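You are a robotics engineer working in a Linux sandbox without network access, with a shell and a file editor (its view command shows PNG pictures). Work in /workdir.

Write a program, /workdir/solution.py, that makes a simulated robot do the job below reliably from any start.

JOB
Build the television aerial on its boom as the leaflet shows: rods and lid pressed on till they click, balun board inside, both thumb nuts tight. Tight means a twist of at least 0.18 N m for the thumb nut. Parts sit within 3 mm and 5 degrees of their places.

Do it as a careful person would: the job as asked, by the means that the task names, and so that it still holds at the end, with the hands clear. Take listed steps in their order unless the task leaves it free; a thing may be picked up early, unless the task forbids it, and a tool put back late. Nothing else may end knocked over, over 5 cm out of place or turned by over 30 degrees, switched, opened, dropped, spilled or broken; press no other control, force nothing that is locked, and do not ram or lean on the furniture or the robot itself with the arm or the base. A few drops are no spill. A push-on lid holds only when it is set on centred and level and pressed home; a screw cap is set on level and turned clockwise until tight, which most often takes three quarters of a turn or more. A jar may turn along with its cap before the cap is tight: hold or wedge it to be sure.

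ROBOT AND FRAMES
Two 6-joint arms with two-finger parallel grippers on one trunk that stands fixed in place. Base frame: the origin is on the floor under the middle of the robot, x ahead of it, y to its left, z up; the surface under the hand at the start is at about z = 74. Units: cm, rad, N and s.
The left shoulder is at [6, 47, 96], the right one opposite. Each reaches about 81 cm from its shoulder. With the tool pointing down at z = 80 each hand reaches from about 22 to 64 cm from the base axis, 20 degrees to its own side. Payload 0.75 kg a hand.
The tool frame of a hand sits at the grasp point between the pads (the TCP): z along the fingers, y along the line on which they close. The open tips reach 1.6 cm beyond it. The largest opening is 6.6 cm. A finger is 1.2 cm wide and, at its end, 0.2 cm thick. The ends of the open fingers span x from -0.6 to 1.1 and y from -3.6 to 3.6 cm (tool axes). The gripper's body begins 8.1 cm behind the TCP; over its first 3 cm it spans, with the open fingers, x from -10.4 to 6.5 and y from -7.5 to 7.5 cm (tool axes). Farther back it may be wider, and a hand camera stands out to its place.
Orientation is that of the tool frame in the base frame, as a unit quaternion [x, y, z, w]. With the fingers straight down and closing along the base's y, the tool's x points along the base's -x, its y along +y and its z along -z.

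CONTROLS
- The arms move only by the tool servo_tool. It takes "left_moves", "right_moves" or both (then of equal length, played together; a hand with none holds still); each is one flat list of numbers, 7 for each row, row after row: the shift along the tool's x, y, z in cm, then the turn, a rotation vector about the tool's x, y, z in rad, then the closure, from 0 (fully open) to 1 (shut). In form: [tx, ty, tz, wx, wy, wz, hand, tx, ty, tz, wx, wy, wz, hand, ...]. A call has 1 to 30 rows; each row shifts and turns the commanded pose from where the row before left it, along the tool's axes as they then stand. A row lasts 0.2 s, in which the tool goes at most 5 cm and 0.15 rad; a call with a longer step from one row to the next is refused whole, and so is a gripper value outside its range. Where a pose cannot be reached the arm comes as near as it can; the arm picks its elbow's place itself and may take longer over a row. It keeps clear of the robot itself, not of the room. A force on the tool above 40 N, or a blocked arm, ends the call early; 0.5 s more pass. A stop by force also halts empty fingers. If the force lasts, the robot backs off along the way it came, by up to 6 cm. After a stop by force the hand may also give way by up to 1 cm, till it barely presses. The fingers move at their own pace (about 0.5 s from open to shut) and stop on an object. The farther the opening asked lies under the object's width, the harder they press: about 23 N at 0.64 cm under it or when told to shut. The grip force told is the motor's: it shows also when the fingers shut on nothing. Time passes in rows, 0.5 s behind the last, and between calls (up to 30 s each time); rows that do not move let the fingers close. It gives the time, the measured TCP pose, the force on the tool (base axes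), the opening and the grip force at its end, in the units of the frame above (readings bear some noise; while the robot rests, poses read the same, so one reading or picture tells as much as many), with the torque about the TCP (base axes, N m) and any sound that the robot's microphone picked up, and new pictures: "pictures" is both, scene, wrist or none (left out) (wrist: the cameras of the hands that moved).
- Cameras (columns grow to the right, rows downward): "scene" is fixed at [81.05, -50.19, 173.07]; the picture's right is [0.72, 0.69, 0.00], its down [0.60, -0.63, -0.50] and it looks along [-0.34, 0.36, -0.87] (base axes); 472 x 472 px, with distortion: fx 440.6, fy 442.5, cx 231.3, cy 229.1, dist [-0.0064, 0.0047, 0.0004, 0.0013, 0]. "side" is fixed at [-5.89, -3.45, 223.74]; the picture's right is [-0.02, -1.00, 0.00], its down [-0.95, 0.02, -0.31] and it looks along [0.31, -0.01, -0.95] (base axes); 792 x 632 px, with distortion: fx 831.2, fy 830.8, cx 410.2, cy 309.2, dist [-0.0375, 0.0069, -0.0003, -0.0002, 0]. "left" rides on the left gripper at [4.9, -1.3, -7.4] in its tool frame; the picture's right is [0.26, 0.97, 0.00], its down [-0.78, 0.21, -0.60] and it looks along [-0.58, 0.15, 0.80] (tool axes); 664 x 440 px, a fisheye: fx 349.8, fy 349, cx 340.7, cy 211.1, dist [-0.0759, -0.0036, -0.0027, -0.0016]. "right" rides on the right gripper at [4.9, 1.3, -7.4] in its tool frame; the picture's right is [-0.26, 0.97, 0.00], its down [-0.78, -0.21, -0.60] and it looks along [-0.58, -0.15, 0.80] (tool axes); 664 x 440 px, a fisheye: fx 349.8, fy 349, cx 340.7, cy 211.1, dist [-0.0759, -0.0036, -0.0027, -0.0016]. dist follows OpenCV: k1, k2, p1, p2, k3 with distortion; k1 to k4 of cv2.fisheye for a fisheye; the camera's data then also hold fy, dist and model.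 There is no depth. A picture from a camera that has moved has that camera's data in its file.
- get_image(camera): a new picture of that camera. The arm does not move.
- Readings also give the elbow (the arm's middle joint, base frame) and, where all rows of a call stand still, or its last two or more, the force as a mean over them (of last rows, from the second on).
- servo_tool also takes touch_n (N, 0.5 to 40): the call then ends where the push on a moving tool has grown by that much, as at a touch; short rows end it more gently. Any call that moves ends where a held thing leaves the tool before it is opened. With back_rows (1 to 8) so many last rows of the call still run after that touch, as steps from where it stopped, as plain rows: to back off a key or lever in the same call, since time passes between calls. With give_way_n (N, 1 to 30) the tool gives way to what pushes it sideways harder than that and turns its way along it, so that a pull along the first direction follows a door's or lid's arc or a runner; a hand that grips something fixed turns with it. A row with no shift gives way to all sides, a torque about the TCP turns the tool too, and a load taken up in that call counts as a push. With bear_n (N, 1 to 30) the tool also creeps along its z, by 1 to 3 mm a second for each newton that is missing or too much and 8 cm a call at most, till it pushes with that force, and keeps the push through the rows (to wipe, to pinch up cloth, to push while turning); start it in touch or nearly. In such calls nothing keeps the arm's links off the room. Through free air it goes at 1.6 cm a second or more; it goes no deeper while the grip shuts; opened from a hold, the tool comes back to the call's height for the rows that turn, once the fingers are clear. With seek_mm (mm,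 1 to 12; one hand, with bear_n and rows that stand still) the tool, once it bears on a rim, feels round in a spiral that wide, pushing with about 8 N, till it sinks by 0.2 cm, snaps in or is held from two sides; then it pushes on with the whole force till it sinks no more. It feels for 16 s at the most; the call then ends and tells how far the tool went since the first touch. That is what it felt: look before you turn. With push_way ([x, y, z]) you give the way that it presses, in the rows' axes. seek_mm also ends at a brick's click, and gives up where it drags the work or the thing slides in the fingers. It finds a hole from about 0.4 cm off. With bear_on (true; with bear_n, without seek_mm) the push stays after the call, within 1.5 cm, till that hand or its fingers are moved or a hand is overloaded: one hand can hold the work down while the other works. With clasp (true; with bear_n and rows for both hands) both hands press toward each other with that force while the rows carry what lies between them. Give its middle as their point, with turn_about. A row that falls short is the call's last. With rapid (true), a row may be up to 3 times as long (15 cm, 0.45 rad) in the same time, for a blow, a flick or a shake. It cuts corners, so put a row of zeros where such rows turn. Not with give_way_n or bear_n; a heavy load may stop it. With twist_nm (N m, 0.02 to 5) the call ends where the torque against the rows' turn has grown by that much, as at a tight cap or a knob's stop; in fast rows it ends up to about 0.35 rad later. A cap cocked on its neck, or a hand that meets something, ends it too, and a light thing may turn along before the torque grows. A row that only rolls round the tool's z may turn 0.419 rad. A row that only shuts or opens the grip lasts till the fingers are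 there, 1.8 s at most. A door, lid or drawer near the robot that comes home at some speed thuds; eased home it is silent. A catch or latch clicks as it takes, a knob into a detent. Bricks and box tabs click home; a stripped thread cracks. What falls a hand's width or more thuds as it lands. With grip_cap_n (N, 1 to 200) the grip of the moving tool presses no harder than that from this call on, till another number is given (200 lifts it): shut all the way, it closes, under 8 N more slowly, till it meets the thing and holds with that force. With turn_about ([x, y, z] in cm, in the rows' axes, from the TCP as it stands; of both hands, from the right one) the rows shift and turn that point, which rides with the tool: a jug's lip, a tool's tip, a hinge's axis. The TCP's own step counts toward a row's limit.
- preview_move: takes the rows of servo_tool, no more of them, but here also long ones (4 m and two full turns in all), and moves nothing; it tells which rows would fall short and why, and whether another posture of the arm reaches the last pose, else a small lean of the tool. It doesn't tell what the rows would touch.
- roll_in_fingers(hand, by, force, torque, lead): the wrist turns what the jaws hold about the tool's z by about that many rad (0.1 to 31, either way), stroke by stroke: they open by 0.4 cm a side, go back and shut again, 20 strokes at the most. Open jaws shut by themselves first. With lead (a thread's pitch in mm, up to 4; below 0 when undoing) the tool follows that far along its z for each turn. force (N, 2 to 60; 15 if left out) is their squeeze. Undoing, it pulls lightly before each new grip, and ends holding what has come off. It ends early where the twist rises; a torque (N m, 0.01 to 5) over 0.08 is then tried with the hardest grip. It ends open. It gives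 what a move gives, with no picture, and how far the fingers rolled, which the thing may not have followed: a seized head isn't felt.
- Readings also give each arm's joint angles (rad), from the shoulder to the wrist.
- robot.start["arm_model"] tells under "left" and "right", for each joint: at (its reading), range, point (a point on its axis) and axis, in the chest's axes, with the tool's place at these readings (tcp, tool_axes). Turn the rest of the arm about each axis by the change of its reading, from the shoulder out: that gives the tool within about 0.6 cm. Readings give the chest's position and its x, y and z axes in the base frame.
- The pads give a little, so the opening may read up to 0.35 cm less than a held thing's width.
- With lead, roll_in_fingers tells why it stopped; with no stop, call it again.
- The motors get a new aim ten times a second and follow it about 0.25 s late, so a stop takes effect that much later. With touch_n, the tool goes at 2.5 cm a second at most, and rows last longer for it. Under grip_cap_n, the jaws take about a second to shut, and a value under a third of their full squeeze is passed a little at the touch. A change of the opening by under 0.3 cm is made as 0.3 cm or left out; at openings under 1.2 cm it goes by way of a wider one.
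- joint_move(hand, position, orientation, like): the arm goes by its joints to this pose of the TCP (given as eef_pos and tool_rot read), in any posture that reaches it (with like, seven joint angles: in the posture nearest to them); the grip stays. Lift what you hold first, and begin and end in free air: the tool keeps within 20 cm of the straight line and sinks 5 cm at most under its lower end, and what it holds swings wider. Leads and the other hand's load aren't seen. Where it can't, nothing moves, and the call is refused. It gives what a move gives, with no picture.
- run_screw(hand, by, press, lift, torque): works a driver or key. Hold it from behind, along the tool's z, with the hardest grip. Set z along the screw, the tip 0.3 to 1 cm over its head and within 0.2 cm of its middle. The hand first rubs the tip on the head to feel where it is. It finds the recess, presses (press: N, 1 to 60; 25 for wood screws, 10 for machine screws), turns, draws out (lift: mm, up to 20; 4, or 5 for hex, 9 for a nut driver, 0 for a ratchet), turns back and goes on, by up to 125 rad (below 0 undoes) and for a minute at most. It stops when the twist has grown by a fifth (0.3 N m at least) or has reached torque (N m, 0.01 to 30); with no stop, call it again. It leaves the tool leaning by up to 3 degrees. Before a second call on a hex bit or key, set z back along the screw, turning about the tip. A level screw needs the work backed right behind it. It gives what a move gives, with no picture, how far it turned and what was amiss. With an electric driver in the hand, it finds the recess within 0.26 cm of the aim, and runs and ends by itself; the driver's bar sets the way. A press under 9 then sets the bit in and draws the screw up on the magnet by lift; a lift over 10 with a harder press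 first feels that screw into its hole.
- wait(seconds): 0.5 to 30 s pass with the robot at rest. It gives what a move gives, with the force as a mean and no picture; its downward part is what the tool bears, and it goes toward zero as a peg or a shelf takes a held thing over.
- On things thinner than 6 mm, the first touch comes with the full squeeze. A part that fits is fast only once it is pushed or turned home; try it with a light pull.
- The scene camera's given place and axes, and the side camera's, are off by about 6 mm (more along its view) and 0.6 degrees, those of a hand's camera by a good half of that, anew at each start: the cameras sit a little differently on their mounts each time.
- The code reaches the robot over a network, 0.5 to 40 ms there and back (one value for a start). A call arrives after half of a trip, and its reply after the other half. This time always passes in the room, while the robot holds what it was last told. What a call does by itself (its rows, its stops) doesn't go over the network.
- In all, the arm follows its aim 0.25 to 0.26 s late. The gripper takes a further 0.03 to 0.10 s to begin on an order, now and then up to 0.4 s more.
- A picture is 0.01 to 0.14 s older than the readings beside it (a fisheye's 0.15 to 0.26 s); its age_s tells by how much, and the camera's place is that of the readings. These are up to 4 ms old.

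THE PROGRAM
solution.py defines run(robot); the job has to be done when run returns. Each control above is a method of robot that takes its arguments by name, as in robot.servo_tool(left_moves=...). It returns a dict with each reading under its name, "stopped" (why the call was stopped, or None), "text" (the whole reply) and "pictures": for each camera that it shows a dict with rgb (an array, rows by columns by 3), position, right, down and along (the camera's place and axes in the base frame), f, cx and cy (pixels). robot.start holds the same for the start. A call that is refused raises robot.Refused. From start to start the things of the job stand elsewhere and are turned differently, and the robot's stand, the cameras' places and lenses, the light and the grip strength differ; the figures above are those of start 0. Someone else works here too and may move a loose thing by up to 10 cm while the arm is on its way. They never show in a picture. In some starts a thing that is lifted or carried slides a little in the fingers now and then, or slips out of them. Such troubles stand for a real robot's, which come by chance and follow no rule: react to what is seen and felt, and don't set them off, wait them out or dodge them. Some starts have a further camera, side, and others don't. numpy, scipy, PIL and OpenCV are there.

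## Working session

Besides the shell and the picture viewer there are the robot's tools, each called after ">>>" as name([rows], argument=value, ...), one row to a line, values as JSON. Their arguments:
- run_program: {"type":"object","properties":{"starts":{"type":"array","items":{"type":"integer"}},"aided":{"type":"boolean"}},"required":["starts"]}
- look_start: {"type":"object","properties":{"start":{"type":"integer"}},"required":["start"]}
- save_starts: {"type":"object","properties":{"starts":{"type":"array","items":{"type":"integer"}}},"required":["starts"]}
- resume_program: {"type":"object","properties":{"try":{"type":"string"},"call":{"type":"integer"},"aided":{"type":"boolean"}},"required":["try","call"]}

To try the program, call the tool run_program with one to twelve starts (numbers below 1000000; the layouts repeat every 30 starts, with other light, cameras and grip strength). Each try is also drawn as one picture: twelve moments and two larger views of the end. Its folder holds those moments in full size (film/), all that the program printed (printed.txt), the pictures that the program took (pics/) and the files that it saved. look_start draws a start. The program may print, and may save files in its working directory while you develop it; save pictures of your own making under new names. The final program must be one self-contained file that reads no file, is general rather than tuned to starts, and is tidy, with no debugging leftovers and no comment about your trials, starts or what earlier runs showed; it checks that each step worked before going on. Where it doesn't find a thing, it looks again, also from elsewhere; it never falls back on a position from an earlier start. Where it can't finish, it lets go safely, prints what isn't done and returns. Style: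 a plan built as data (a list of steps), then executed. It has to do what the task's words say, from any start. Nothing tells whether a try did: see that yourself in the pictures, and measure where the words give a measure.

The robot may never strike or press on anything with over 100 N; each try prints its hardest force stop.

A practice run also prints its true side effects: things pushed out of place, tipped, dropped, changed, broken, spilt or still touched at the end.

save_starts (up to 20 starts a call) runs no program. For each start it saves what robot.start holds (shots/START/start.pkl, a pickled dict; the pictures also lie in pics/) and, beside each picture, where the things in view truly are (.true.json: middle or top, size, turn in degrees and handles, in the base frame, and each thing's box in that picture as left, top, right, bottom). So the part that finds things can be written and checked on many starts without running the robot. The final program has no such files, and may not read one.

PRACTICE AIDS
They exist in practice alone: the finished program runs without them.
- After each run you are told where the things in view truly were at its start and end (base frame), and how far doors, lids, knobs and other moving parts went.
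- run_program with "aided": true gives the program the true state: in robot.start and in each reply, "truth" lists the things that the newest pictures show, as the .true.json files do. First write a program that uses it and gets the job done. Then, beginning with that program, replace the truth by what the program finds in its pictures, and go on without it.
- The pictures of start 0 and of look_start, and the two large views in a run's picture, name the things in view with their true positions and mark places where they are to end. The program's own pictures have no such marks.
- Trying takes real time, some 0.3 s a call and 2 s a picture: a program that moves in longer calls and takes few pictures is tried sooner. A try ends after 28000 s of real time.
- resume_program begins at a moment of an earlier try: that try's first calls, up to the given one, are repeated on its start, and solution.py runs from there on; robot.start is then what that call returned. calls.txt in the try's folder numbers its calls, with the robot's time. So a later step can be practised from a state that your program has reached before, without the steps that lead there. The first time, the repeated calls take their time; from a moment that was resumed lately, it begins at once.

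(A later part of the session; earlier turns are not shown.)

```bash
cd /workdir && cat src/d_view.py src/e_fit.py
```

```text
# ------------------------------------------------------------------ pictures


def sample(image, uv):
    """The image's values at these (fractional) pixels."""
    flat = np.asarray(uv, np.float32).reshape(-1, 2)
    padded = np.zeros((-(-max(len(flat), 1) // 256) * 256, 2), np.float32)
    padded[:len(flat)] = flat
    values = cv2.remap(image, padded.reshape(-1, 256, 2), None, cv2.INTER_LINEAR, borderMode=cv2.BORDER_REPLICATE)
    return values.reshape(len(padded), -1)[:len(flat)].reshape(np.shape(uv)[:-1] + image.shape[2:])


def camera_pose(picture):
    return frame(picture['position'], picture['down'], picture['along'])


def colour_maps(rgb):
    """How well each pixel suits each of the colours, from 0 to 1."""
    hsv = cv2.cvtColor(cv2.GaussianBlur(rgb, (0, 0), 0.7).astype(np.float32) / 255, cv2.COLOR_RGB2HSV)
    h, s, v = hsv.transpose(2, 0, 1)

    def hue(middle, full, none):
        return ramp(np.abs((h - middle + 180) % 360 - 180), none, full)

    blue = hue(213, 15, 30) * ramp(s, 0.13, 0.26)
    table = hue(40, 12, 22) * ramp(s, 0.06, 0.14) * ramp(s, 0.55, 0.45)
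    plain = ramp(s, 0.32, 0.2) * (1 - np.maximum(blue, table))
    white = ramp(v, 0.72, 0.85) * ramp(s, 0.32, 0.2) * (1 - blue) * (1 - table * ramp(v, 0.97, 0.9))
    maps = dict(blue=blue, unblue=1 - blue,
                orange=hue(20, 9, 14) * ramp(s + 0.2 * ramp(v, 0.9, 1), 0.35, 0.5),
                red=hue(0, 7, 12) * ramp(s + 0.15 * ramp(v, 0.7, 0.95), 0.35, 0.55),
                yellow=hue(54, 12, 20) * ramp(s + 0.2 * ramp(h, 48, 56) * ramp(v, 0.8, 0.9), 0.4, 0.52),
                green=hue(145, 25, 45) * ramp(s, 0.1, 0.25),
                metal=np.maximum(plain * ramp(v, 0.1, 0.25), white),
                black=ramp(v, 0.5, 0.3) * np.maximum(ramp(s, 0.4, 0.25), ramp(v, 0.12, 0.06)),
                grey=np.maximum(plain, white),
                hole=ramp(v, 0.8, 0.5), tin=np.maximum(np.maximum(plain, white), 0.5 - 0.3 * blue), glare=white,
                cream=hue(32, 14, 22) * ramp(s, 0.1, 0.18) * ramp(v, 0.7, 0.85))
    return np.array([maps[name] for name in COLOURS])


class View:
    """A picture with its lens, its camera's pose, its usable pixels and how well each pixel suits each colour."""

    def __init__(self, picture):
        self.camera = camera_pose(picture)
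        self.focal = np.array([picture['f'], picture.get('fy', picture['f'])], float)
        self.centre = np.array([picture['cx'], picture['cy']], float)
        self.dist = np.array(picture.get('dist', np.zeros(5)), float)
        self.fisheye = picture.get('model') == 'fisheye'
        self.rgb = np.asarray(picture['rgb'])
        tone = cv2.GaussianBlur(np.log(self.rgb.astype(np.float32) + 25), (0, 0), 0.6)
        self.tone = 2.0 * tone - 1.2 * tone.mean(2, keepdims=True)
        self.suits = colour_maps(self.rgb).astype(np.float16)
        self.clear = np.zeros(self.rgb.shape[:2], bool)
        self.clear[4:-4, 4:-4] = True
        if self.fisheye:
            v, u = np.indices(self.clear.shape)
            self.clear &= np.hypot(u - self.centre[0], v - self.centre[1]) < 0.92 * self.focal[0]

    def pixels(self, p):
        """Where points given in the camera's frame fall."""
        k, r = self.dist, np.hypot(p[..., 0], p[..., 1]) + 1e-9
        if self.fisheye:
            t = np.minimum(np.arctan2(r, p[..., 2]), 1.4)
            bent = t * (1 + np.polyval(np.r_[k[::-1], 0], t * t))
        else:
            t = np.minimum(r / np.maximum(p[..., 2], 1e-3), 1.5)
            bent = t * (1 + k[0] * t ** 2 + k[1] * t ** 4)
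        return p[..., :2] * (bent / r)[..., None] * self.focal + self.centre

    def pixel_jacobian(self, p):
        here = self.pixels(p)
        return np.stack([(self.pixels(p + 1e-3 * axis) - here) / 1e-3 for axis in np.eye(3)], axis=-1)

    def rays(self, uv):
        K = np.array([[self.focal[0], 0, self.centre[0]], [0, self.focal[1], self.centre[1]], [0, 0, 1]])
        undistort = cv2.fisheye.undistortPoints if self.fisheye else cv2.undistortPoints
        flat = undistort(np.asarray(uv, float).reshape(-1, 1, 2), K, self.dist)[:, 0]
        return unit(np.column_stack([flat, np.ones(len(flat))]))

    def index(self, uv):
        h, w = self.clear.shape
        return np.clip(uv[..., 1] + 0.5, 0, h - 1).astype(int), np.clip(uv[..., 0] + 0.5, 0, w - 1).astype(int)

    def usable(self, uv):
        return self.clear[self.index(uv)]

    def silhouette(self, pieces, T, margin=0):
        """The pixels that the pieces, at T in the camera's frame, cover."""
        mask = np.zeros(self.clear.shape, np.uint8)
        for piece in pieces:
            a, b = piece.corners[np.array(np.triu_indices(len(piece.corners), 1))]
            steps = int(np.clip(norm(a - b).max() / 1.5, 1, 30)) if len(piece.corners) < 20 else 0
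            p = carry(T, np.linspace(a, b, steps + 1).reshape(-1, 3) if steps else piece.corners)
            p = p[p[:, 2] > 0.25 * norm(p)]
            if len(p) > 2:
                cv2.fillConvexPoly(mask, cv2.convexHull(self.pixels(p).round().astype(np.int32)), 1)
        return cv2.dilate(mask, np.ones((2 * margin + 1,) * 2, np.uint8)) > 0

    def covered(self, things, margin=0):
        """The pixels that the things (shape, pose) cover."""
        return np.any([self.silhouette(shape.pieces, inv(self.camera) @ T, margin) for shape, T in things], axis=0)

    def discount(self, board):
        """Washed-out and plain colours tell much on the blue board, but nothing where the table has them too."""
        (h, w), T = self.clear.shape, inv(board) @ self.camera
        rays = self.rays(np.stack(np.meshgrid(np.arange(0, w, 4), np.arange(0, h, 4)), -1)) @ T[:3, :3].T
        hit = T[:2, 3] - rays[:, :2] * T[2, 3] / np.minimum(rays[:, 2:], -1e-3)
        off = cv2.resize((np.abs(hit) > BOARD_SIZE / 2).any(1).reshape(-(-h // 4), -1).astype(np.uint8), (w, h)) > 0
        for name, wide in (('metal', 3.2), ('black', 3.2), ('grey', 3.2), ('green', 5.5)):
            suits, kernel = self.suits[COLOURS.index(name)], np.ones((int(wide * self.focal[0] / T[2, 3]) | 1,) * 2, np.uint8)
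            suits -= suits * off * cv2.morphologyEx(cv2.blur(suits.astype(np.float32), (5, 5)), cv2.MORPH_OPEN, kernel) / 2
        for colour, washed in (map(COLOURS.index, pair) for pair in (('yellow', 'glare'), ('orange', 'cream'))):
            self.suits[colour] = np.maximum(self.suits[colour], self.suits[washed] * np.where(off, 0.5, 0.9))

    def edges_across(self, uv, normal, reach, colour, rim, most=4):
        """The likeliest edges on a short line across each point: their offsets and strengths."""
        steps = np.arange(-reach - 3, reach + 4)
        line = uv[:, None] + steps[:, None] * normal[:, None]
        side = 1.5 * (normal[:, ::-1] * [1, -1])[:, None]
        left, middle, right = (sample(self.tone, line + s * side) for s in (-1, 0, 1))
        tone = (left + middle + right) / 3
        across = np.linalg.norm(tone[:, 2:] - tone[:, :-2], axis=2)
        slant = np.linalg.norm(left - right, axis=2)[:, 1:-1]
        a, b, c = across[:, 1:-3], across[:, 2:-2], across[:, 3:-1]
        strength = ramp(b, 0.03, 0.25) ** 0.7 * ramp(slant[:, 2:-2] / (b + 1e-6), 1.2, 0.5) * ((b > a) & (b >= c))
        offset = steps[3:-3] + np.clip(0.5 * (a - c) / np.minimum(a - 2 * b + c, -1e-6), -0.5, 0.5)
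        rows, columns = self.index(line)
        suits = self.suits[colour[:, None], rows, columns]
        inside, outside = suits[:, 1:-5], suits[:, 5:-1]
        vivid = np.isin(colour, [COLOURS.index(name) for name in ('orange', 'red', 'green')])[:, None]
        strength *= (0.15 + 0.85 * inside) * np.where(rim[:, None], 1 - (0.5 + 0.25 * vivid) * outside, 0.5)
        strength *= self.clear[rows, columns][:, 3:-3]
        best = np.argsort(-strength, axis=1)[:, :most]
        return np.take_along_axis(offset, best, 1), np.take_along_axis(strength, best, 1)


# ------------------------------------------------- fitting shapes to pictures

ROUNDING = 0.03  # how far a real, rounded edge may lie from its model


class Belief:
    """A pose that pictures may correct, unless it comes without a covariance."""

    def __init__(self, T, covariance=None):
        self.T, self.prior, self.covariance = T, T, covariance
        self.info = None if covariance is None else np.linalg.inv(covariance)


Sight = namedtuple('Sight', 'view camera shape body')


def relative(sight):
    return inv(sight.camera.T) @ sight.body.T


def colour_score(sight, most=250):
    """How many pixels that the shape would fill have its colours, less those that have not."""
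    shape, view, T = sight.shape, sight.view, relative(sight)
    every = -(-len(shape.face) // most)
    p = carry(T, shape.face[::every])
    facing = np.maximum(-(p * (shape.normal[::every] @ np.swapaxes(T[..., :3, :3], -1, -2))).sum(-1), 0)
    pixels = every * shape.area[::every] * facing / norm(p) ** 3 * view.focal[0] ** 2
    rows, columns = view.index(view.pixels(p))
    gain = 2 * view.suits[shape.face_colour[::every], rows, columns].astype(np.float32) - 1
    return (pixels * gain * view.clear[rows, columns]).sum(-1)


def search(sights, belief, scales=(1, 0.6, 0.35, 0.2), count=250, most=250, worth=30, seed=0):
    """Moves the belief, within its doubt, to where the shapes' colours suit the pictures best."""
    root, random = np.linalg.cholesky(belief.covariance), np.random.default_rng(seed)
    best = np.linalg.solve(root, log6(inv(belief.prior) @ belief.T))
    for scale in scales:
        trials = np.vstack([best, best + scale * random.normal(size=(count, 6))])
        belief.T = belief.prior @ exp6(trials @ root.T)
        score = sum(colour_score(sight, most) for sight in sights) - 0.5 * worth * (trials ** 2).sum(1)
        best = trials[score.argmax()]
    belief.T = belief.prior @ exp6(root @ best)
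    return score.max()


def in_sight(sight, points, others):
    """Which points (camera frame) are in the picture and behind neither fingers nor other things."""
    clear = sight.view.usable(sight.view.pixels(points))
    for other in others:
        if other.view is sight.view and other is not sight and clear.any():
            back = inv(relative(other))
            eye, p = back[:3, 3], carry(back, points)
            along = p - eye
            t = np.clip((along @ (other.shape.centre - eye)) / (along * along).sum(1), 0, 1)
            near = clear & (np.linalg.norm(eye + t[:, None] * along - other.shape.centre, axis=1) < other.shape.radius)
            if near.any():
                clear[near] = ~other.shape.hides(eye, p[near] - 0.15 * unit(along[near]), 0.03)
    return clear


def edge_points(sight, others):
    """The shape's visible edge points: camera frame place, pixel, outward normal in the picture."""
    shape, view, T = sight.shape, sight.view, relative(sight)
    index, rim = shape.outline(inv(T)[:3, 3])
    p = carry(T, shape.edge[index])
    keep = in_sight(sight, p, others)
    index, rim, p = index[keep], rim[keep], p[keep]
    uv, J = view.pixels(p), view.pixel_jacobian(p)
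    along = np.einsum('nij,nj->ni', J, shape.tangent[index] @ T[:3, :3].T)
    out = np.einsum('nij,nj->ni', J, (shape.side1[index] + shape.side2[index]) @ T[:3, :3].T)
    normal = unit(along[:, ::-1] * [1, -1])
    normal *= np.where((normal * out).sum(1) < 0, -1, 1)[:, None]
    weight = np.clip(np.linalg.norm(along, axis=1) * shape.spacing[index] / 6, 0, 1.5)
    return index, rim, p, uv, normal, np.einsum('ni,nij->nj', normal, J), weight


def fit(sights, reaches=(8, 4, 3), covers=(), faith=0.25):
    """Moves the beliefs till the shapes' edges lie on edges of the pictures.

    Gives each sight's share of supported edge points and their number, and leaves on each belief the
    covariance that remains."""
    free = []
    for belief in [b for s in sights for b in (s.camera, s.body)]:
        if belief.info is not None and not any(belief is b for b in free):
            free.append(belief)
    slot = {id(b): slice(6 * k, 6 * k + 6) for k, b in enumerate(free)}
    size, everything = 6 * len(free), list(sights) + list(covers)
    for reach in reaches:
        points = []
        for k, sight in enumerate(sights):
            index, rim, p, uv, normal, slope, weight = edge_points(sight, everything)
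            J = np.zeros((len(p), size))
            if id(sight.camera) in slot:
                J[:, slot[id(sight.camera)]] = -np.hstack([slope, np.cross(p, slope)])
            if id(sight.body) in slot:
                local = slope @ relative(sight)[:3, :3]
                J[:, slot[id(sight.body)]] = np.hstack([local, np.cross(sight.shape.edge[index], local)])
            offset, strength = sight.view.edges_across(uv, normal, reach, sight.shape.edge_colour[index], rim)
            points.append((J, offset, strength, weight, np.full(len(p), k), ROUNDING * sight.view.focal[0] / norm(p)))
        J, offset, strength, weight, owner, slop = map(np.concatenate, zip(*points))
        prior, pull = np.zeros((size, size)), np.zeros(size)
        for b in free:
            prior[slot[id(b)], slot[id(b)]] = b.info
            pull[slot[id(b)]] = b.info @ log6(inv(b.T) @ b.prior)
        step = np.zeros(size)
        for sigma in np.hypot(np.geomspace(0.6 * reach, max(0.65, 0.15 * reach), 8)[:, None], slop):
            share = strength * np.exp(-0.5 * ((offset - (J @ step)[:, None]) / sigma[:, None]) ** 2)
            share /= share.sum(1, keepdims=True) + 0.08
            trust = weight * faith / np.maximum(sigma, 1.0) ** 2
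            H = J.T @ (J * (trust * share.sum(1))[:, None]) + prior
            step = np.linalg.solve(H, J.T @ (trust * (share * offset).sum(1)) + pull)
        for b in free:
            b.T = b.T @ exp6(step[slot[id(b)]])
    covariance = np.linalg.inv(H)
    for b in free:
        b.covariance = covariance[slot[id(b)], slot[id(b)]]
    hit = (strength * (np.abs(offset - (J @ step)[:, None]) < 1 + slop[:, None])).max(1) > 0.15
    total = np.bincount(owner, weight, len(sights))
    return np.bincount(owner, weight * hit, len(sights)) / np.maximum(total, 1e-6), total
```

```bash
cd /workdir && cat src/f_arm.py src/g_plan.py
```

```text
# ---------------------------------------------------------------------- arms

UPPER_ARM, FOREARM, HAND_LENGTH = np.array([6.0, 0, 30]), 30.0, 19.97
JOINT_LOW = np.array([-2.0, -1.5, 0.5, -2.9, 0.25, -2.95])
JOINT_HIGH = np.array([2.0, 1.2, 2.9, 2.9, 2.12, 2.95])

# An arm's errors: its stand (shift, turn), its joints' zeros, their give under load, its camera's seat,
# and a rest at the tool that only holds near the present posture.
STAND, ZEROS, GIVE, SEAT, DRIFT = (slice(6 * k, 6 * k + 6) for k in range(5))
ERROR_SPREAD = np.r_[1.5, 1.5, 0.7, np.r_[0.5, 0.5, 1.0, 1.5, 1.5, 1.5, 4, 4, 4, 0, 0.1, 0.2, 0.6, 0.6, 0] * DEG,
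                     0.2, 0.2, 0.4, np.full(3, 0.25 * DEG), np.full(3, 0.09), np.full(3, 0.18 * DEG)]
# A joint rests off its command by its sag (rad for each N m) and by friction against the way that it came (rad).
SAG, FRICTION = 1e-3 * np.array([0, 3.0, 3.2, 10, 12, 0]), 1e-3 * np.array([4.2, 11, 6.5, 1.5, 1.5, 3])
COMPLIANCE = 1e-3 * np.array([3.5, 3.8, 3.5, 11, 11.5, 0])
LEVERS = np.array([50.0, 50, 35, 20, 20, 10])


class Kinematics:
    """An arm's joints and poses, as it reads them and as they truly are."""

    def __init__(self, start, side):
        self.side, self.sign = side, -1 if side == 'left' else 1
        self.shoulder = np.add(start['chest position'], start['arm_model'][side]['point'][1])
        self.mount = inv(self.read_pose(start)) @ camera_pose(start['pictures'][side])
        self.error, self.doubt = np.zeros(len(ERROR_SPREAD)), np.diag(ERROR_SPREAD ** 2)

    def read_pose(self, reply):
        return pose(reply[self.side + '_eef_pos'], Rotation.from_quat(reply[self.side + '_tool_rot']).as_matrix())

    def links(self, q):
        """The frames after each joint; the last one lies at the grasp point."""
        q = np.moveaxis(q, -1, 0)
        moves = [(self.shoulder, self.sign * Z), (0 * Z, Y), (UPPER_ARM, Y), (FOREARM * Z, self.sign * Z),
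                 (0 * Z, Y), (HAND_LENGTH * Z, self.sign * Z)]
        return list(itertools.accumulate((shifted(turn(axis, a), p) for (p, axis), a in zip(moves, q)), np.matmul))

    def forward(self, q):
        return self.links(q)[-1]

    def inverse(self, T):
        """The joints for a pose, elbow up; NaN where it lies out of reach."""
        wrist = T[..., :3, 3] - HAND_LENGTH * T[..., :3, 2] - self.shoulder
        heading, out, up = np.arctan2(wrist[..., 1], wrist[..., 0]), norm(wrist[..., :2]), wrist[..., 2]
        length, crook, far = norm(UPPER_ARM), np.arctan2(UPPER_ARM[0], UPPER_ARM[2]), norm(wrist)
        cosine = (length ** 2 + far ** 2 - FOREARM ** 2) / (2 * length * far)
        upper = np.arctan2(out, up) - np.arccos(np.minimum(cosine, 1))
        fore = np.arctan2(out - length * np.sin(upper), up - length * np.cos(upper))
        M = (turn(Y, -fore) @ turn(Z, -heading) @ T)[..., :3, :3]
        q = np.stack([self.sign * heading, upper - crook, fore - upper + crook,
                      self.sign * np.arctan2(M[..., 1, 2], M[..., 0, 2]), np.arccos(np.clip(M[..., 2, 2], -1, 1)),
                      self.sign * np.arctan2(M[..., 2, 1], -M[..., 2, 0])], axis=-1)
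        return np.where(cosine[..., None] > 1, np.nan, q)

    @staticmethod
    def loads(q):
        """Roughly, the torque of the arm's own weight on each joint (N m)."""
        _, upper, elbow, roll, pitch, _ = np.moveaxis(q, -1, 0)
        out, up = np.sin(upper + elbow), np.cos(upper + elbow)
        at_elbow = 3.4 * out + 0.66 * (out * np.cos(pitch) + up * np.sin(pitch) * np.cos(roll))
        at_roll = -0.66 * out * np.sin(pitch) * np.sin(roll)
        at_pitch = 0.66 * (up * np.sin(pitch) + out * np.cos(pitch) * np.cos(roll))
        return np.stack([0 * out, at_elbow + 6.2 * np.sin(upper + 0.2), at_elbow, at_roll, at_pitch, 0 * out], axis=-1)

    def stand(self, error):
        return pose(self.shoulder) @ exp6(error[..., STAND]) @ pose(-self.shoulder)

    def tool_at(self, q, error=None):
        """Where the tool truly is when the joints read q."""
        e = self.error if error is None else error
        return self.stand(e) @ self.forward(q + e[..., ZEROS] + e[..., GIVE] * self.loads(q)) @ exp6(e[..., DRIFT])

    def camera_at(self, q, error=None):
        e = self.error if error is None else error
        return self.tool_at(q, e) @ self.mount @ exp6(e[..., SEAT])

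    def joints_for(self, T):
        """The readings at which the tool truly is at T; NaN where that is beyond a joint's range."""
        true = self.inverse(inv(self.stand(self.error)) @ T @ inv(exp6(self.error[DRIFT])))
        q = true - self.error[ZEROS]
        q = q - self.error[GIVE] * self.loads(q)
        fits = ((q > JOINT_LOW) & (q < JOINT_HIGH)).all(-1, keepdims=True)
        return np.where(fits, q, np.nan)

    def camera_slope(self, q):
        """How the camera's pose changes with each of the errors."""
        nudged = self.camera_at(q, self.error + 1e-4 * np.eye(len(self.error)))
        return log6(inv(self.camera_at(q)) @ nudged).T / 1e-4

    def learn(self, slope, expected, seen, left):
        """Kalman step: a pose with this slope and expected covariance was seen off by so much, with what is left."""
        gain = self.doubt @ slope.T @ np.linalg.inv(expected)
        self.error = self.error + gain @ seen
        self.doubt = self.doubt - gain @ (expected - left) @ gain.T

    def forget(self, travel):
        """Lets the local rest fade as the arm moves on."""
        keep = np.ones(len(self.error))
        keep[DRIFT] = np.exp(-0.1 - travel / 25)
        self.error = self.error * keep
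        self.doubt = self.doubt * np.outer(keep, keep) + np.diag((1 - keep ** 2) * ERROR_SPREAD ** 2)

    @property
    def seat(self):
        """The camera's pose in the tool's frame."""
        return self.mount @ exp6(self.error[SEAT])


class Arm(Kinematics):
    """Moves an arm whose joints trail their command by friction."""

    def __init__(self, robot, side):
        super().__init__(robot.start, side)
        self.robot, self.closure, self.bias, self.in_step = robot, 0.0, np.zeros((2, 6)), False
        self.take(robot.start)
        self.command = self.q.copy()

    def take(self, reply):
        def own(name):
            return np.array(reply[f'{self.side}_{name}'])

        self.q = 0.6 * np.delete(own('joint angles'), 2) + 0.4 * self.inverse(self.read_pose(reply))
        self.reply, self.width, self.force, self.torque = reply, own('width'), own('ft_force'), own('wrist_torque')
        return reply

    @property
    def tool(self):
        return self.tool_at(self.q)

    def trail(self, q, way):
        """How far the joints rest from their command after moving this way."""
        return SAG * self.loads(q) - way * FRICTION + np.where(way > 0, *self.bias) * np.abs(way)

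    def lose_step(self):
        """Notes that the robot has moved the command on its own."""
        self.command, self.in_step = self.q - self.trail(self.q, np.zeros(6)), False

    def regain_step(self):
        """Sets the command to a known pose; the hand must be in free air."""
        if not self.in_step:
            command = self.q - self.trail(self.q, np.zeros(6))
            T = self.forward(command)
            self.take(self.robot.joint_move(hand=self.side, position=T[:3, 3].tolist(),
                                            orientation=Rotation.from_matrix(T[:3, :3]).as_quat().tolist(),
                                            like=np.insert(self.q, 2, 0).tolist()))
            self.command, self.in_step = command, True

    def servo(self, steps, **options):
        rows = np.column_stack([steps, np.full(len(steps), self.closure)])
        return self.take(self.robot.servo_tool(**{self.side + '_moves': rows.ravel().tolist()}, **options))

    def stand_still(self, rows=1, **options):
        return self.servo(np.zeros((rows, 6)), **options)

    def set_opening(self, width, **options):
        self.closure = float(np.clip(1 - width / OPENING, 0, 1))
        return self.stand_still(**options)

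    def play(self, commands, **options):
        """Sends the command through these postures, in steps no longer than a row may be."""
        knots = np.vstack([self.command, commands])
        far, turned = gap(self.forward(knots[:-1]), self.forward(knots[1:]))
        parts = np.maximum(np.ceil(np.maximum(far / 4.85, turned / 0.143)), 1).astype(int)
        poses = self.forward(np.vstack([knots[:1]] + [np.linspace(a, b, n + 1)[1:] for a, b, n in zip(knots, knots[1:], parts)]))
        steps = log6(inv(poses[:-1]) @ poses[1:])
        for first in range(0, len(steps), 30):
            if self.servo(steps[first:first + 30], **options)['stopped']:
                self.lose_step()
                return False
        self.command = knots[-1]
        return True

    def follow(self, postures, speed=4.4, **options):
        """Goes through the postures, easing in and out, with the command ahead of each joint by its friction."""
        knots = np.vstack([self.q, postures])
        fine = np.vstack([knots[:1]] + [np.linspace(a, b, 13)[1:] for a, b in zip(knots, knots[1:])])
        far, turned = gap(self.forward(fine[:-1]), self.forward(fine[1:]))
        along = np.r_[0, np.cumsum(np.maximum(far / speed, turned / 0.13) + 1e-9)]
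        rows = np.arange(int(np.ceil(along[-1] + (2 if along[-1] > 1 else 0))))
        pace = np.minimum(np.minimum((rows + 1) / 2, (rows[::-1] + 0.5) / 2), 1)
        path = np.column_stack([np.interp(np.cumsum(pace) / pace.sum() * along[-1], along, joint) for joint in fine.T])
        driven, way, commands = np.ptp(knots, axis=0) * LEVERS > 0.03, np.zeros(6), []
        for a, b in zip(np.vstack([self.q, path]), path):
            way = np.where(driven & (np.abs(b - a) > 1e-6), np.sign(b - a), way)
            commands.append(np.where(way, b - self.trail(b, way), self.command))
        travel = norm(np.ptp(knots, axis=0) * LEVERS)
        self.forget(travel)
        self.bias, self.way = self.bias * np.exp(-travel / 60), way
        return self.play(commands, **options)

    def line(self, T, speed=1.2, **options):
        """Takes the tool straight to T."""
        steps = max(1, int(gap(self.tool, T)[0] / 1.5))
        postures = self.joints_for(blend(self.tool, T, np.arange(1, steps + 1) / steps))
        return not np.isnan(postures).any() and self.follow(postures, speed, **options)

    def press(self, T, force, point, rows=2):
        """Leans on the work with this force, straight down at a point of the tool, which is at T."""
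        goal = self.joints_for(T)
        heights = carry(self.forward(goal + 1e-4 * np.eye(7, 6)), point)[:, 2]
        levers = (heights[:6] - heights[6]) / 1e-4 / 100
        sinking = self.joints_for(raised(T, -0.1)) - goal
        way = np.sign(sinking) * (np.abs(sinking) * LEVERS > 0.03)
        command = goal - self.trail(goal, way) - COMPLIANCE * levers * force
        return not np.isnan(command).any() and self.play(np.vstack([np.linspace(self.command, command, rows + 1)[1:], command, command]))

    def settle(self, T, within=0.12, tries=3):
        """Nudges the joints till the tool rests at T, and learns their friction from it."""
        for _ in range(tries):
            goal, (far, turned) = self.joints_for(T), gap(self.tool, T)
            if np.isnan(goal).any() or far < within and turned < 0.2 * within:
                break
            off = np.abs(goal - self.q) * LEVERS
            if not self.follow([np.where(off < max(0.4 * within, 0.25 * off.max()), self.q, goal)]):
                return False
            surprise = np.clip(self.q - self.command - self.trail(self.q, self.way), -0.006, 0.006)
            self.bias += np.array([1, 1, 1, 0.4, 0.4, 0.6]) * 0.8 * surprise * [self.way > 0, self.way < 0]
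        return gap(self.tool, T)[0] < 4 * within


# ------------------------------------------------------- free room and routes

MOST_LEAN, LONGEST_REACH, MAP_SIZE = 62 * DEG, 59.9, (260, 140)
Hop = namedtuple('Hop', 'arm grasp source target')
Chain = namedtuple('Chain', 'first hops cost')


def ground(p):
    """The height of the board or the table under points in the board's frame."""
    return np.where((np.abs(p[..., :2]) < BOARD_SIZE / 2).all(-1), 0, -BOARD_THICK)


class Space:
    """The room that the table, the leaflet behind the board and the given things (shape, pose) leave."""

    def __init__(self, board, things):
        self.board, self.back = board, inv(board)
        self.cloud = np.vstack([carry(board, BOARD.edge)] + [carry(T, shape.cloud) for shape, T in things])

    def clearance(self, body, T, floor=True):
        p = carry(self.back @ T, body.corners)
        leaflet = (0.85 * (20 + 0.6 * p[:, 2] - p[:, 1]))[np.abs(p[:, 0]) < 37].min(initial=9)
        above = (p[:, 2] - ground(p)).min() + 0.15 if floor else 9
        return min(leaflet, above, body.clearance((self.cloud - T[:3, 3]) @ T[:3, :3]))

    def arm_clearance(self, arm, q, T, width):
        room = self.clearance(hand_solid(width), T)
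        wrist = T[:3, 3] - HAND_LENGTH * T[:3, 2]
        if wrist[2] < BOARD_TOP + 21:
            forearm, p = arm.links(q)[2][:3, 3] - wrist, self.cloud - wrist
            room = min(room, norm(p - np.outer(np.clip(p @ forearm / FOREARM ** 2, 0, 1), forearm)).min() - 4.5)
        return room

    def rooms(self, arm, q, T, width, load):
        """The room around the arm, and around its load (shape, pose in the tool's frame)."""
        return np.array([self.arm_clearance(arm, q, T, width), self.clearance(load[0], T @ load[1]) if load else 9])

    def free(self, arm, q, need, width, load=None):
        """Whether the arm and its load have the needed room in all these postures."""
        return not np.isnan(q).any() and all((self.rooms(arm, joints, T, width, load) > room).all() for joints, T, room
                                             in zip(q, arm.tool_at(q), np.broadcast_to(need, (len(q), 2))))

    def ways_out(self, arm, T):
        home = unit((arm.shoulder - T[:3, 3]) * [1, 1, 0])
        return [unit(way) for way in (Z + 0.15 * home, Z - 2 * T[:3, 2], Z + home, Z - X, 0.4 * Z - X)]

    def way_out(self, arm, T, width, load=None):
        """A direction in which the tool can leave this pose, or None."""
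        steps = np.array([[1], [2], [4], [6.5], [9], [12]])
        need = np.minimum(self.rooms(arm, arm.joints_for(T), T, width, load), 0.35) + 0.07 * (steps - 1.2)
        return next((way for way in self.ways_out(arm, T)
                     if self.free(arm, arm.joints_for(shifted(T, steps * way)), need, width, load)), None)

    def route(self, arm, start, end, width, load=None):
        """Postures that lead clear of everything, and as low as may be, from one posture to another."""
        A, B = arm.tool_at(start), arm.tool_at(end)

        def clear(knots, need):
            knots = np.array(knots)
            if np.isnan(knots).any():
                return False
            parts = [np.linspace(a, b, int(norm((b - a) * LEVERS) / 2.5) + 2)[1:] for a, b in zip(knots, knots[1:])]
            q = np.vstack(parts)
            for T, room in tight:
                far, turned = gap(arm.tool_at(q), T)
                need = np.minimum(need, room + 0.07 * (far + 10 * turned - 1.7)[:, None])
            return self.free(arm, q, need, width, load)

        def exits(q, T):
            """Straight ways out of a posture, by the height that they reach."""
            found = [(T[2, 3], [q])]
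            for way in self.ways_out(arm, T):
                knots = [q]
                for step in arm.joints_for(shifted(T, np.outer(np.arange(3, 25, 3), way))):
                    if not clear([knots[-1], step], 0.9):
                        break
                    knots = knots + [step]
                    found.append((T[2, 3] + 3 * (len(knots) - 1) * way[2], knots))
            return found

        tight = [(T, np.minimum(self.rooms(arm, q, T, width, load), 0.35)) for q, T in ((start, A), (end, B))]
        if clear([start, end], 1.3):
            return [end]
        pairs = list(itertools.product(exits(start, A), exits(end, B)))
        pairs.sort(key=lambda p: len(p[0][1]) + len(p[1][1]) + 0.25 * abs(p[0][0] - p[1][0]))
        tried = set()
        for (za, out), (zb, back) in pairs:
            key = round(za / 2.5), round(zb / 2.5)
            if key not in tried and clear([out[-1], back[-1]], 1.3):
                return out[1:] + back[::-1]
            tried.add(key)
        return None

    @staticmethod
    def cells(p):
        """The index of points (board's frame) in a map of the work area."""
        return tuple(np.clip(p[..., k] / 0.5 + n / 2 + 0.5, 0, n - 1).astype(int) for k, n in enumerate(MAP_SIZE))

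    def heights(self):
        p, heights = carry(self.back, self.cloud), np.zeros(MAP_SIZE, np.float32)
        np.maximum.at(heights, self.cells(p), p[:, 2])
        return cv2.dilate(heights, np.ones((3, 3), np.uint8))

    def overhead(self, points, T):
        """How high the lowest of the points, carried by each pose, lies above whatever is under it."""
        p = carry((self.back @ T).astype(np.float32), points)
        return (p[..., 2] - self.heights[self.cells(p)]).min(-1)

    def open_places(self, kind, arms, near, count):
        """Poses in which the part could lie on the board, clear of things and well within reach, with their costs."""
        x, y = (a.ravel() for a in np.meshgrid(np.arange(-40.5, 41, 1.5), np.arange(-13.5, 13, 1.5)))
        grid = np.column_stack([x, y, 0 * x])
        lying = np.concatenate([kind.attitudes(rest, 15) for rest in kind.rests])
        distance = 0.5 * cv2.distanceTransform((self.heights < 0.3).astype(np.uint8), cv2.DIST_L2, 5)
        outline = carry(lying, kind.shape.cloud[np.unique((kind.shape.cloud / 2.5).round(), axis=0, return_index=True)[1]])
        room = distance[self.cells(grid[:, None, None] + outline)].min(-1)
        far = np.array([norm(carry(self.board, grid)[:, :2] - arm.shoulder[:2]) for arm in arms])
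        cost = 0.4 * np.maximum(6.5 - distance[self.cells(grid)], 0) + 0.15 * np.maximum(far.min(0) - 52, 0)
        cost += 0.02 * norm(grid[:, None] - carry(self.back, near)).min(1) + 0.4 * (np.abs(y) > 12.5)
        cost = cost + 100 * (room.max(1) < 1.3)
        places, costs = [np.zeros((0, 4, 4))], [[]]
        for k in range(count):
            i = (cost + (k % 3 > 0) * 0.3 * np.maximum(far.max(0) - 56, 0)).argmin()
            if cost[i] < 100:
                fits = room[i] >= 1.3
                places.append(self.board @ shifted(lying[fits], grid[i]))
                costs.append(cost[i] + 1.5 * ramp(room[i, fits], 3, 1.3))
                cost[norm(grid - grid[i]) < (2.9 if count < 50 else 2)] += 100
        return np.concatenate(places), np.concatenate(costs)


def strain(arm, T):
    """How awkward these tool poses are for the arm; infinite where it cannot take them."""
    q = arm.joints_for(T)
    reach = norm(T[..., :3, 3] - HAND_LENGTH * T[..., :3, 2] - arm.stand(arm.error)[:3] @ np.r_[arm.shoulder, 1])
    cost = 1.5 * (angle(T[..., :3, 2], -Z) / (45 * DEG)) ** 2 + 3 * ramp(reach, 55, 60) ** 2
    cost += 2 * ramp(np.minimum(q - JOINT_LOW, JOINT_HIGH - q).min(-1), 0.3, 0) + 0.1 * np.abs(q[..., 5])
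    return np.where(np.isnan(cost) | (reach > LONGEST_REACH), np.inf, cost)


def useful_grasps(arms, kind, sources, most=24):
    """The good holds, and of the makeshift ones the few best that can be had where the parts lie."""
    makeshift, found = [g for g in kind.grasps if g.penalty >= 3], []
    for (P, around), arm in itertools.product(sources if makeshift else [], arms):
        tools = P @ np.array([g.T for g in makeshift])
        cost = strain(arm, tools) + [g.penalty for g in makeshift] + np.where(angle(tools[:, :3, 2], -Z) < MOST_LEAN, 0, np.inf)
        usable = (makeshift[i] for i in cost.argsort()[:np.isfinite(cost).sum()]
                  if around.clearance(hand_solid(makeshift[i].opening), tools[i]) > 0.2)
        found += itertools.islice(usable, most // len(sources))
    return [g for g in kind.grasps if g.penalty < 3] + found


def plan_hops(arms, kind, sources, goals, space, shunned=(), spots=24, budget=400):
    """The cheapest chain of carries that takes a part from one of the sources to one of the goals.

    Sources and goals each come with the space around them. In between, the part is set down on the board to be
    taken anew. Places and holds form a graph, whose links are checked for room only when a chain uses them."""
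    ends, fixed = sources + goals, len(sources) + len(goals)
    places, toll = space.open_places(kind, arms, np.array([T[:3, 3] for T, _ in ends]), spots)
    places, toll = np.concatenate([[T for T, _ in ends], places]), np.r_[np.zeros(fixed), toll / 2]
    is_goal = (np.arange(len(places)) >= len(sources)) & (np.arange(len(places)) < fixed)
    grasps = useful_grasps(arms, kind, sources)
    held = np.array([g.T for g in grasps])
    limit = np.where(is_goal[:, None], [(g.lean or -1) * DEG for g in grasps], MOST_LEAN)
    at, by = np.nonzero(-places[:, 2, :3] @ held[:, :3, 2].T > np.where(limit < 0, 2, np.cos(limit)))
    tools, keep = places[at] @ held[by], at < fixed
    for opening in {g.opening for g in grasps}:
        these = np.array([g.opening == opening for g in grasps])[by]
        keep[these] |= space.overhead(hand_solid(opening).corners, tools[these]) > 0.25
    at, by, tools = at[keep], by[keep], tools[keep]
    base = 5 + toll[at] + np.array([g.penalty for g in grasps])[by] / 2
    cost = np.concatenate([base + strain(arm, tools) * np.where(is_goal[at], 2, 1) for arm in arms])
    at, hold = np.tile(at, len(arms)), np.concatenate([by + k * len(grasps) for k in range(len(arms))])
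    at, hold, cost = (a[np.isfinite(cost)] for a in (at, hold, cost))
    size = len(places) + len(arms) * len(grasps)
    graph = csr_matrix((cost, (at, len(places) + hold)), shape=(size, size))

    def parts(node):
        k, g = divmod(node - len(places), len(grasps))
        return arms[k], grasps[g]

    def extra_cost(place, node):
        """What a link costs on top for want of room."""
        (arm, grasp), P = parts(node), places[place]
        T, load = P @ grasp.T, (kind.shape, inv(grasp.T))
        around = ends[place][1] if place < fixed else space
        opening = min(grasp.opening, grasp.width + 0.8) if is_goal[place] else grasp.opening
        q = arm.joints_for(np.array([T, T @ pose(-2.5 * Z)]))
        if np.isnan(q).any() or not around.free(arm, q[1:], 0.25, opening):
            return np.inf
        room = around.arm_clearance(arm, q[0], T, opening)
        if room < 0.2 or place >= fixed and around.clearance(kind.shape, raised(P, 0.1), floor=False) < 0.8:
            return np.inf
        if (around.way_out(arm, T @ pose(-2.5 * Z), opening) is None
                or around.way_out(arm, raised(T, kind.depth if is_goal[place] else 0), grasp.width, load) is None):
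            return np.inf
        return 4 * ramp(room, 0.5, 0.2) + 6 * sum(a is arm and max(gap(S, T)) < 0.5 for a, S in shunned)

    checked = set()
    for _ in range(budget):
        far, before, _ = dijkstra(graph, False, range(len(sources)), True, min_only=True, limit=200)
        chain = [len(sources) + far[len(sources):fixed].argmin()]
        if np.isinf(far[chain[0]]):
            return None
        while chain[0] >= len(sources):
            chain.insert(0, before[chain[0]])
        links = [(min(pair), max(pair)) for pair in zip(chain, chain[1:])]
        fresh = [link for link in sorted(links) if link not in checked]
        if not fresh:
            hops = [Hop(*parts(node), places[a], places[b]) for a, node, b in zip(chain[::2], chain[1::2], chain[2::2])]
            return Chain(chain[0], hops, far[chain[-1]])
        for link in fresh:
            checked.add(link)
            graph[link] += extra_cost(*link)
    return None


def plan_harder(*problem, **options):
    return plan_hops(*problem, **options) or plan_hops(*problem, **options, spots=80, budget=800)
```

```bash
cd /workdir && cat src/h_spot.py src/i_bench.py
```

```text
# -------------------------------------------------------------- finding things

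CELL = 0.4
WORK_AREA = np.array([[-56.0, -23], [56, 26]])
Find = namedtuple('Find', 'T support edges fill')


def merit(find):
    return find.support + find.fill


def convincing(find):
    return find.support > 0.42 and find.fill > 0.5 and merit(find) > 1.1 and find.edges > 15


def find_board(view):
    """The board's pose from a fixed camera, as a blue rectangle with table around it, and how well it fits."""
    gain = (2 * view.suits[COLOURS.index('blue')].astype(np.float32) - 1) * view.clear
    u, v = np.meshgrid(np.arange(-85, 85, 0.5), np.arange(-50, 50, 0.5))
    inner, outer = (tuple(int(n) for n in size / 0.5 + 1) for size in (BOARD_SIZE, BOARD_SIZE + 8))
    best = None, -np.inf
    for yaw in np.arange(-120, -59, 1.5) * DEG:
        plane = shifted(turn(Z, yaw), [48, 0, BOARD_TOP])
        points = carry(inv(view.camera) @ plane, np.column_stack([u.ravel(), v.ravel(), 0 * u.ravel()]))
        flat = sample(gain, view.pixels(points)).reshape(u.shape)
        score = 2 * cv2.boxFilter(flat, -1, inner, normalize=False) - cv2.boxFilter(flat, -1, outer, normalize=False)
        at = np.unravel_index(score.argmax(), score.shape)
        if score[at] / np.prod(outer) > best[1]:
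            best = plane @ pose([u[at], v[at], 0]), score[at] / np.prod(outer)
    return best


def covers(view, things):
    return [Sight(view, Belief(view.camera), shape, Belief(T)) for shape, T in things]


def colour_fit(sight, others):
    """For the shape's face points that are in sight, how well the picture suits their colours."""
    T, shape = relative(sight), sight.shape
    p = carry(T, shape.face)
    facing = (p * (shape.normal @ T[:3, :3].T)).sum(1) < 0
    seen = facing & in_sight(sight, p, others)
    rows, columns = sight.view.index(sight.view.pixels(p[seen]))
    return sight.view.suits[shape.face_colour[seen], rows, columns].astype(float), seen.sum() / facing.sum()


def refine(kind, T, views, board, known, level=True):
    """Fits a part that lies about at T to the nearest of the views."""
    level = level and np.ptp(ground(carry(inv(board) @ T, kind.shape.corners))) == 0
    A = adjoint(inv(T) @ pose(carry(T, kind.shape.centre)))
    body = Belief(T, A @ (spread([0.4, 0.4, 0.12], [1, 1, 5]) if level else spread(0.4, [8, 8, 5])) @ A.T)
    views = [v for v in views if v.usable(v.pixels(carry(inv(v.camera) @ T, kind.shape.face[::7]))).mean() > 0.25]
    views = sorted(views, key=lambda v: norm(v.camera[:3, 3] - T[:3, 3]))[:4]
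    if not views:
        return Find(T, 0, 0, 0)
    sights = [Sight(v, Belief(v.camera), kind.shape, body) for v in views]
    others = [cover for v in views for cover in covers(v, known)]
    scale = views[0].focal[0] / norm(views[0].camera[:3, 3] - T[:3, 3])
    if not level or scale > 18:
        search(sights, body, count=60, most=100, worth=0.3 * scale ** 2)
    support, edges = fit(sights, (10, 6, 4, 3) if scale > 18 else (6, 4, 3), others)
    suits = np.concatenate([colour_fit(sight, others)[0] for sight in sights])
    return Find(body.T, support @ edges / max(edges.sum(), 1e-6), edges.sum(), suits.sum() / (len(suits) + 1))


class Scan:
    """Tries a part at every place of a patch of the work area, by its colours in the views."""

    def __init__(self, views, board, patch):
        self.views, self.board, self.pixels = views, board, {}
        x, y = np.meshgrid(*(np.arange(a, b, CELL) for a, b in patch.T), indexing='ij')
        self.grid = np.stack([x, y, ground(np.stack([x, y], -1))], -1)

    def layer(self, colour, level, masks):
        """How well the places at this height suit the colour, from -1 to 1; near views count more."""
        if level not in self.pixels:
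            seen = [carry(inv(v.camera) @ self.board, self.grid.reshape(-1, 3) + level * CELL * Z) for v in self.views]
            self.pixels[level] = [(np.ravel_multi_index(v.index(v.pixels(p)), v.clear.shape).astype(np.int32),
                                   np.minimum(35 / norm(p), 2).astype(np.float32)) for v, p in zip(self.views, seen)]
        gain, total = 0, 0.25
        for view, mask, (index, near) in zip(self.views, masks, self.pixels[level]):
            weight = near * mask.take(index)
            gain, total = gain + weight * (2 * view.suits[colour].take(index).astype(np.float32) - 1), total + weight
        return (gain / total).reshape(self.grid.shape[:2])

    def candidates(self, kind, known, places, each):
        """For each of the likeliest places, the likeliest poses there."""
        masks = [v.clear & ~v.covered(known, 1) for v in self.views]
        pad, (n, m) = int(2 * kind.shape.radius / CELL), self.grid.shape[:2]
        layer = functools.cache(lambda colour, level: np.pad(self.layer(colour, level, masks), pad))
        scores, poses = [], []
        for rest, (core, colours) in zip(kind.rests, kind.cores):
            for T in kind.attitudes(rest, 7.5 if kind.shape.radius > 5 else 15):
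                cells = np.round(carry(T, core) / CELL).astype(int) + [pad, pad, 0]
                scores.append(sum(layer(c, k)[i:i + n, j:j + m] for (i, j, k), c in zip(cells.tolist(), colours)) / len(core))
                poses.append(T)
        scores, poses = np.array(scores), np.array(poses)
        best = scores.max(0)
        for _ in range(places):
            at = np.unravel_index(best.argmax(), best.shape)
            least, near = max(best[at] - 0.3, -0.1), norm(self.grid[..., :2] - self.grid[at][:2]) < 2.8
            if best[at] < least:
                return
            best[near], local, group = -1, scores[:, near], []
            top = local.max(1)
            while len(group) < each and top.max() >= least:
                k = top.argmax()
                group.append(self.board @ shifted(poses[k], self.grid[near][local[k].argmax()]))
                top[gap(poses, poses[k])[1] < 25 * DEG] = -1
            yield group

    def parts(self, kind, number, known, spare=3):
        """Up to so many parts of this kind that the views show beyond doubt, besides the known things; and unsure finds."""
        finds = [max((refine(kind, T, self.views, self.board, known) for T in group), key=merit)
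                 for group in self.candidates(kind, known, number + spare, 8)]
        sure, unsure = [], []
        for find in sorted(finds, key=merit, reverse=True):
            if not any(overlap(kind.shape, find.T, *thing) for thing in known + [(kind.shape, t.T) for t in sure]):
                (sure if convincing(find) else unsure).append(find)
        return sure[:number], [find for find in unsure if merit(find) > 0.8]


def overlap(shape, T, other, P):
    """Whether a fair share of one shape lies inside the other."""
    return (other.depths(carry(inv(P) @ T, shape.face)).min(1) < 0.15).mean() > 0.2


# ------------------------------------------------------- what is on the bench

DOWN = turn(Y, np.pi)
# Views for the first survey: the spot looked at (toward the arm's own side, away from the robot), heading, distance.
SURVEY = [(12, -7, 0, 36), (36, -7, 60, 34), (36, 8, 150, 34), (12, 8, -60, 34), (22, 0, -120, 30), (4, 0, 100, 30)]


class Setback(Exception):
    """A step did not work out, and may be tried anew."""


class Part:
    def __init__(self, kind, T):
        self.kind, self.T = kind, T
        self.fitted = self.doubted = self.seen_close = False


@functools.cache
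def looking_attitudes():
    leans = [0 * X] + [rot(toward * DEG * Z) @ X * lean * DEG for lean in (15, 30, 45) for toward in range(0, 360, 30)]
    return np.concatenate([pose(R=rot(lean)) @ turn(Z, np.arange(0, 360, 30) * DEG) @ DOWN for lean in leans])


class Bench:
    """Keeps track of the board, the boom and the parts, and of the arms' errors, by pictures."""

    def __init__(self, board):
        self.board, self.parts, self.sky = board, [], Space(raised(board, 12.5), [])

    def things(self, but=None):
        return [(BOOM, self.board)] + [(p.kind.shape, p.T) for p in self.parts if p is not but]

    def space(self, but=None):
        return Space(self.board, self.things(but))

    def loose(self, kind):
        return [p for p in self.parts if p.kind is kind and not p.fitted]

    def vantage(self, arm, target, heading, distance):
        """A tool pose, high above everything, from which the hand's camera looks down on the target."""
        eye, attitudes = arm.mount[:3, 3], looking_attitudes()
        gaze = unit(5.4 * Z - eye)
        wanted = rot(-arm.sign * heading * DEG * Z) @ ((target - arm.shoulder) * [1, 1, 0])
        cost = angle(attitudes[:, :3, :3] @ gaze, -Z) + 0.7 * angle(-attitudes[:, :3, 0] * [1, 1, 0], wanted)
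        tools = shifted(attitudes, target - carry(attitudes, eye + distance * gaze))[cost.argsort()]
        return next((T for T in tools[np.isfinite(strain(arm, tools))] if self.sky.clearance(hand_solid(OPENING), T) > 1.4), None)

    @staticmethod
    def picture(arm):
        view = View(arm.stand_still(pictures='wrist')['pictures'][arm.side])
        view.q, view.opening = arm.q, arm.width
        return view

    @staticmethod
    def mask_fingers(arm, view):
        view.clear &= ~view.silhouette(finger_blades(view.opening) + finger_roots(view.opening), inv(arm.seat), 4)

    def register(self, arm, view, others=(), seed=0):
        """Finds the camera's true pose from the board and the boom, and learns the arm's errors from it."""
        slope = arm.camera_slope(view.q)
        expected = slope @ arm.doubt @ slope.T
        camera, board = Belief(arm.camera_at(view.q), expected), Belief(self.board)
        blur = view.focal[0] * np.sqrt(np.trace(expected[3:, 3:]) + np.trace(expected[:3, :3]) / 30 ** 2)
        boom = Sight(view, camera, BOOM, board)
        if blur > 10:
            search([Sight(view, camera, BORDER, board), boom], camera, most=400, worth=300, seed=seed)
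        hidden = [Sight(view, camera, shape, Belief(T)) for shape, T in others]
        support, edges = fit([Sight(view, camera, BOARD, board), boom], (12, 8, 5, 3), hidden)
        arm.learn(slope, expected, log6(inv(camera.prior) @ camera.T), camera.covariance)
        view.camera = camera.T
        return (2 * support - 1) @ edges

    def calibrate(self, arm, views):
        """Finds the camera's seat from the open fingers, then the errors that best explain all the views."""
        camera, tool = Belief(arm.mount, arm.doubt[SEAT, SEAT]), Belief(np.eye(4))
        blades, roots = Shape(finger_blades(OPENING)), Shape(finger_roots(OPENING))
        fit([Sight(v, camera, blades, tool) for v in views], (30, 18, 10, 5, 3), [Sight(v, camera, roots, tool) for v in views])
        arm.error[SEAT], arm.doubt[SEAT, SEAT] = log6(inv(arm.mount) @ camera.T), camera.covariance + spread(0.02, 0.05)
        for view in views:
            self.mask_fingers(arm, view)
        before, outcomes = (arm.error, arm.doubt), []

        def go_through(order, seed):
            score = 0
            for view in order:
                arm.forget(100)
                score += self.register(arm, view, seed=seed)
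            return score

        for seed in range(2 * len(views)):
            arm.error, arm.doubt = before
            order = views[seed // 2:] + views[:seed // 2]
            outcomes.append((go_through(order[::-1] if seed % 2 else order, seed), arm.error, arm.doubt))
        _, arm.error, doubt = max(outcomes, key=lambda outcome: outcome[0])
        arm.doubt = doubt + 0.01 * before[1]
        score = go_through(views, 0)
        for view in views:
            view.discount(self.board)
        return score

    def look(self, arm, view=None, held=None):
        """Places a picture of this hand's camera, and notes which parts are no longer where they lay."""
        view = view or self.picture(arm)
        self.mask_fingers(arm, view)
        self.register(arm, view, self.things()[1:])
        view.discount(self.board)
        sights = covers(view, self.things())
        for part, sight in zip(self.parts, sights[1:]):
            if not part.fitted and part is not held and norm(view.camera[:3, 3] - part.T[:3, 3]) < 35:
                suits, share = colour_fit(sight, sights)
                part.doubted |= share > 0.6 and suits.mean() < 0.22
        return view

    def sightings(self, views, spots):
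        """In how many of the views each spot (board's frame) shows well."""
        count = np.zeros(len(spots))
        for view in views:
            p = carry(inv(view.camera) @ self.board, spots)
            count += (view.clear & ~view.covered(self.things()))[view.index(view.pixels(p))] * ramp(norm(p), 50, 35)
        return count

    def take_stock(self, views, missing, patch=WORK_AREA):
        """Adds those of the missing parts (kind: number) that the views show; gives the places of unsure finds."""
        scan, hints = Scan(views, self.board, patch), []
        for kind, number in missing.items():
            sure, unsure = scan.parts(kind, number, self.things())
            self.parts += [Part(kind, find.T) for find in sure]
            hints += [find.T[:3, 3] for find in unsure[:number - len(sure)]]
        return hints

    def place_exactly(self, part, view):
        """Corrects a lying part's pose from a close view; False where the part is not there."""
        known, at = self.things(but=part), carry(inv(self.board), part.T[:3, 3])[:2]
        best = refine(part.kind, part.T, [view], self.board, known)
        if merit(best) < 1.5 or not part.seen_close:
            group = next(Scan([view], self.board, at + [[-2], [2]]).candidates(part.kind, known, 1, 5), [])
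            rivals = [refine(part.kind, T, [view], self.board, known) for T in group]
            rivals.append(refine(part.kind, part.T, [view], self.board, known, level=False))
            best = max([best] + [rival for rival in rivals if merit(rival) > merit(best) + 0.06], key=merit)
        part.T, part.doubted = (best.T, False) if convincing(best) else (part.T, True)
        part.seen_close = not part.doubted
        return part.seen_close

    @staticmethod
    def find_hold(arm, view, kind, hold):
        """The pose in the tool's frame of a part that was held at hold and may have slid; None where it is not seen."""
        camera, A = Belief(arm.seat), adjoint(inv(hold) @ pose(FINGERTIP - 0.4 * Z))
        fingers = [Sight(view, camera, Solid(finger_blades(view.opening) + finger_roots(view.opening)), Belief(np.eye(4)))]

        def attempt(slack, reaches, seed=None):
            body = Belief(hold, A @ spread([0.1 * slack, 0.04, 0.08 * slack], [0.8, 1.5 * slack, 0.8]) @ A.T)
            sight = Sight(view, camera, kind.shape, body)
            if seed is not None:
                search([sight], body, worth=300, seed=seed)
            (support,), (edges,) = fit([sight], reaches, fingers, faith=0.1)
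            suits = colour_fit(sight, fingers)[0]
            return Find(body.T, support, edges, suits.sum() / (len(suits) + 1))

        best = attempt(1, (5, 4, 3))
        if merit(best) < 1.65:
            rivals = [attempt(3, (10, 6, 4, 3))] + [attempt(slack, (8, 5, 4, 3), slack) for slack in (3, 5, 8)]
            best = max([best] + [rival for rival in rivals if merit(rival) > merit(best) + 0.1], key=merit)
        return best if convincing(best) else None
```

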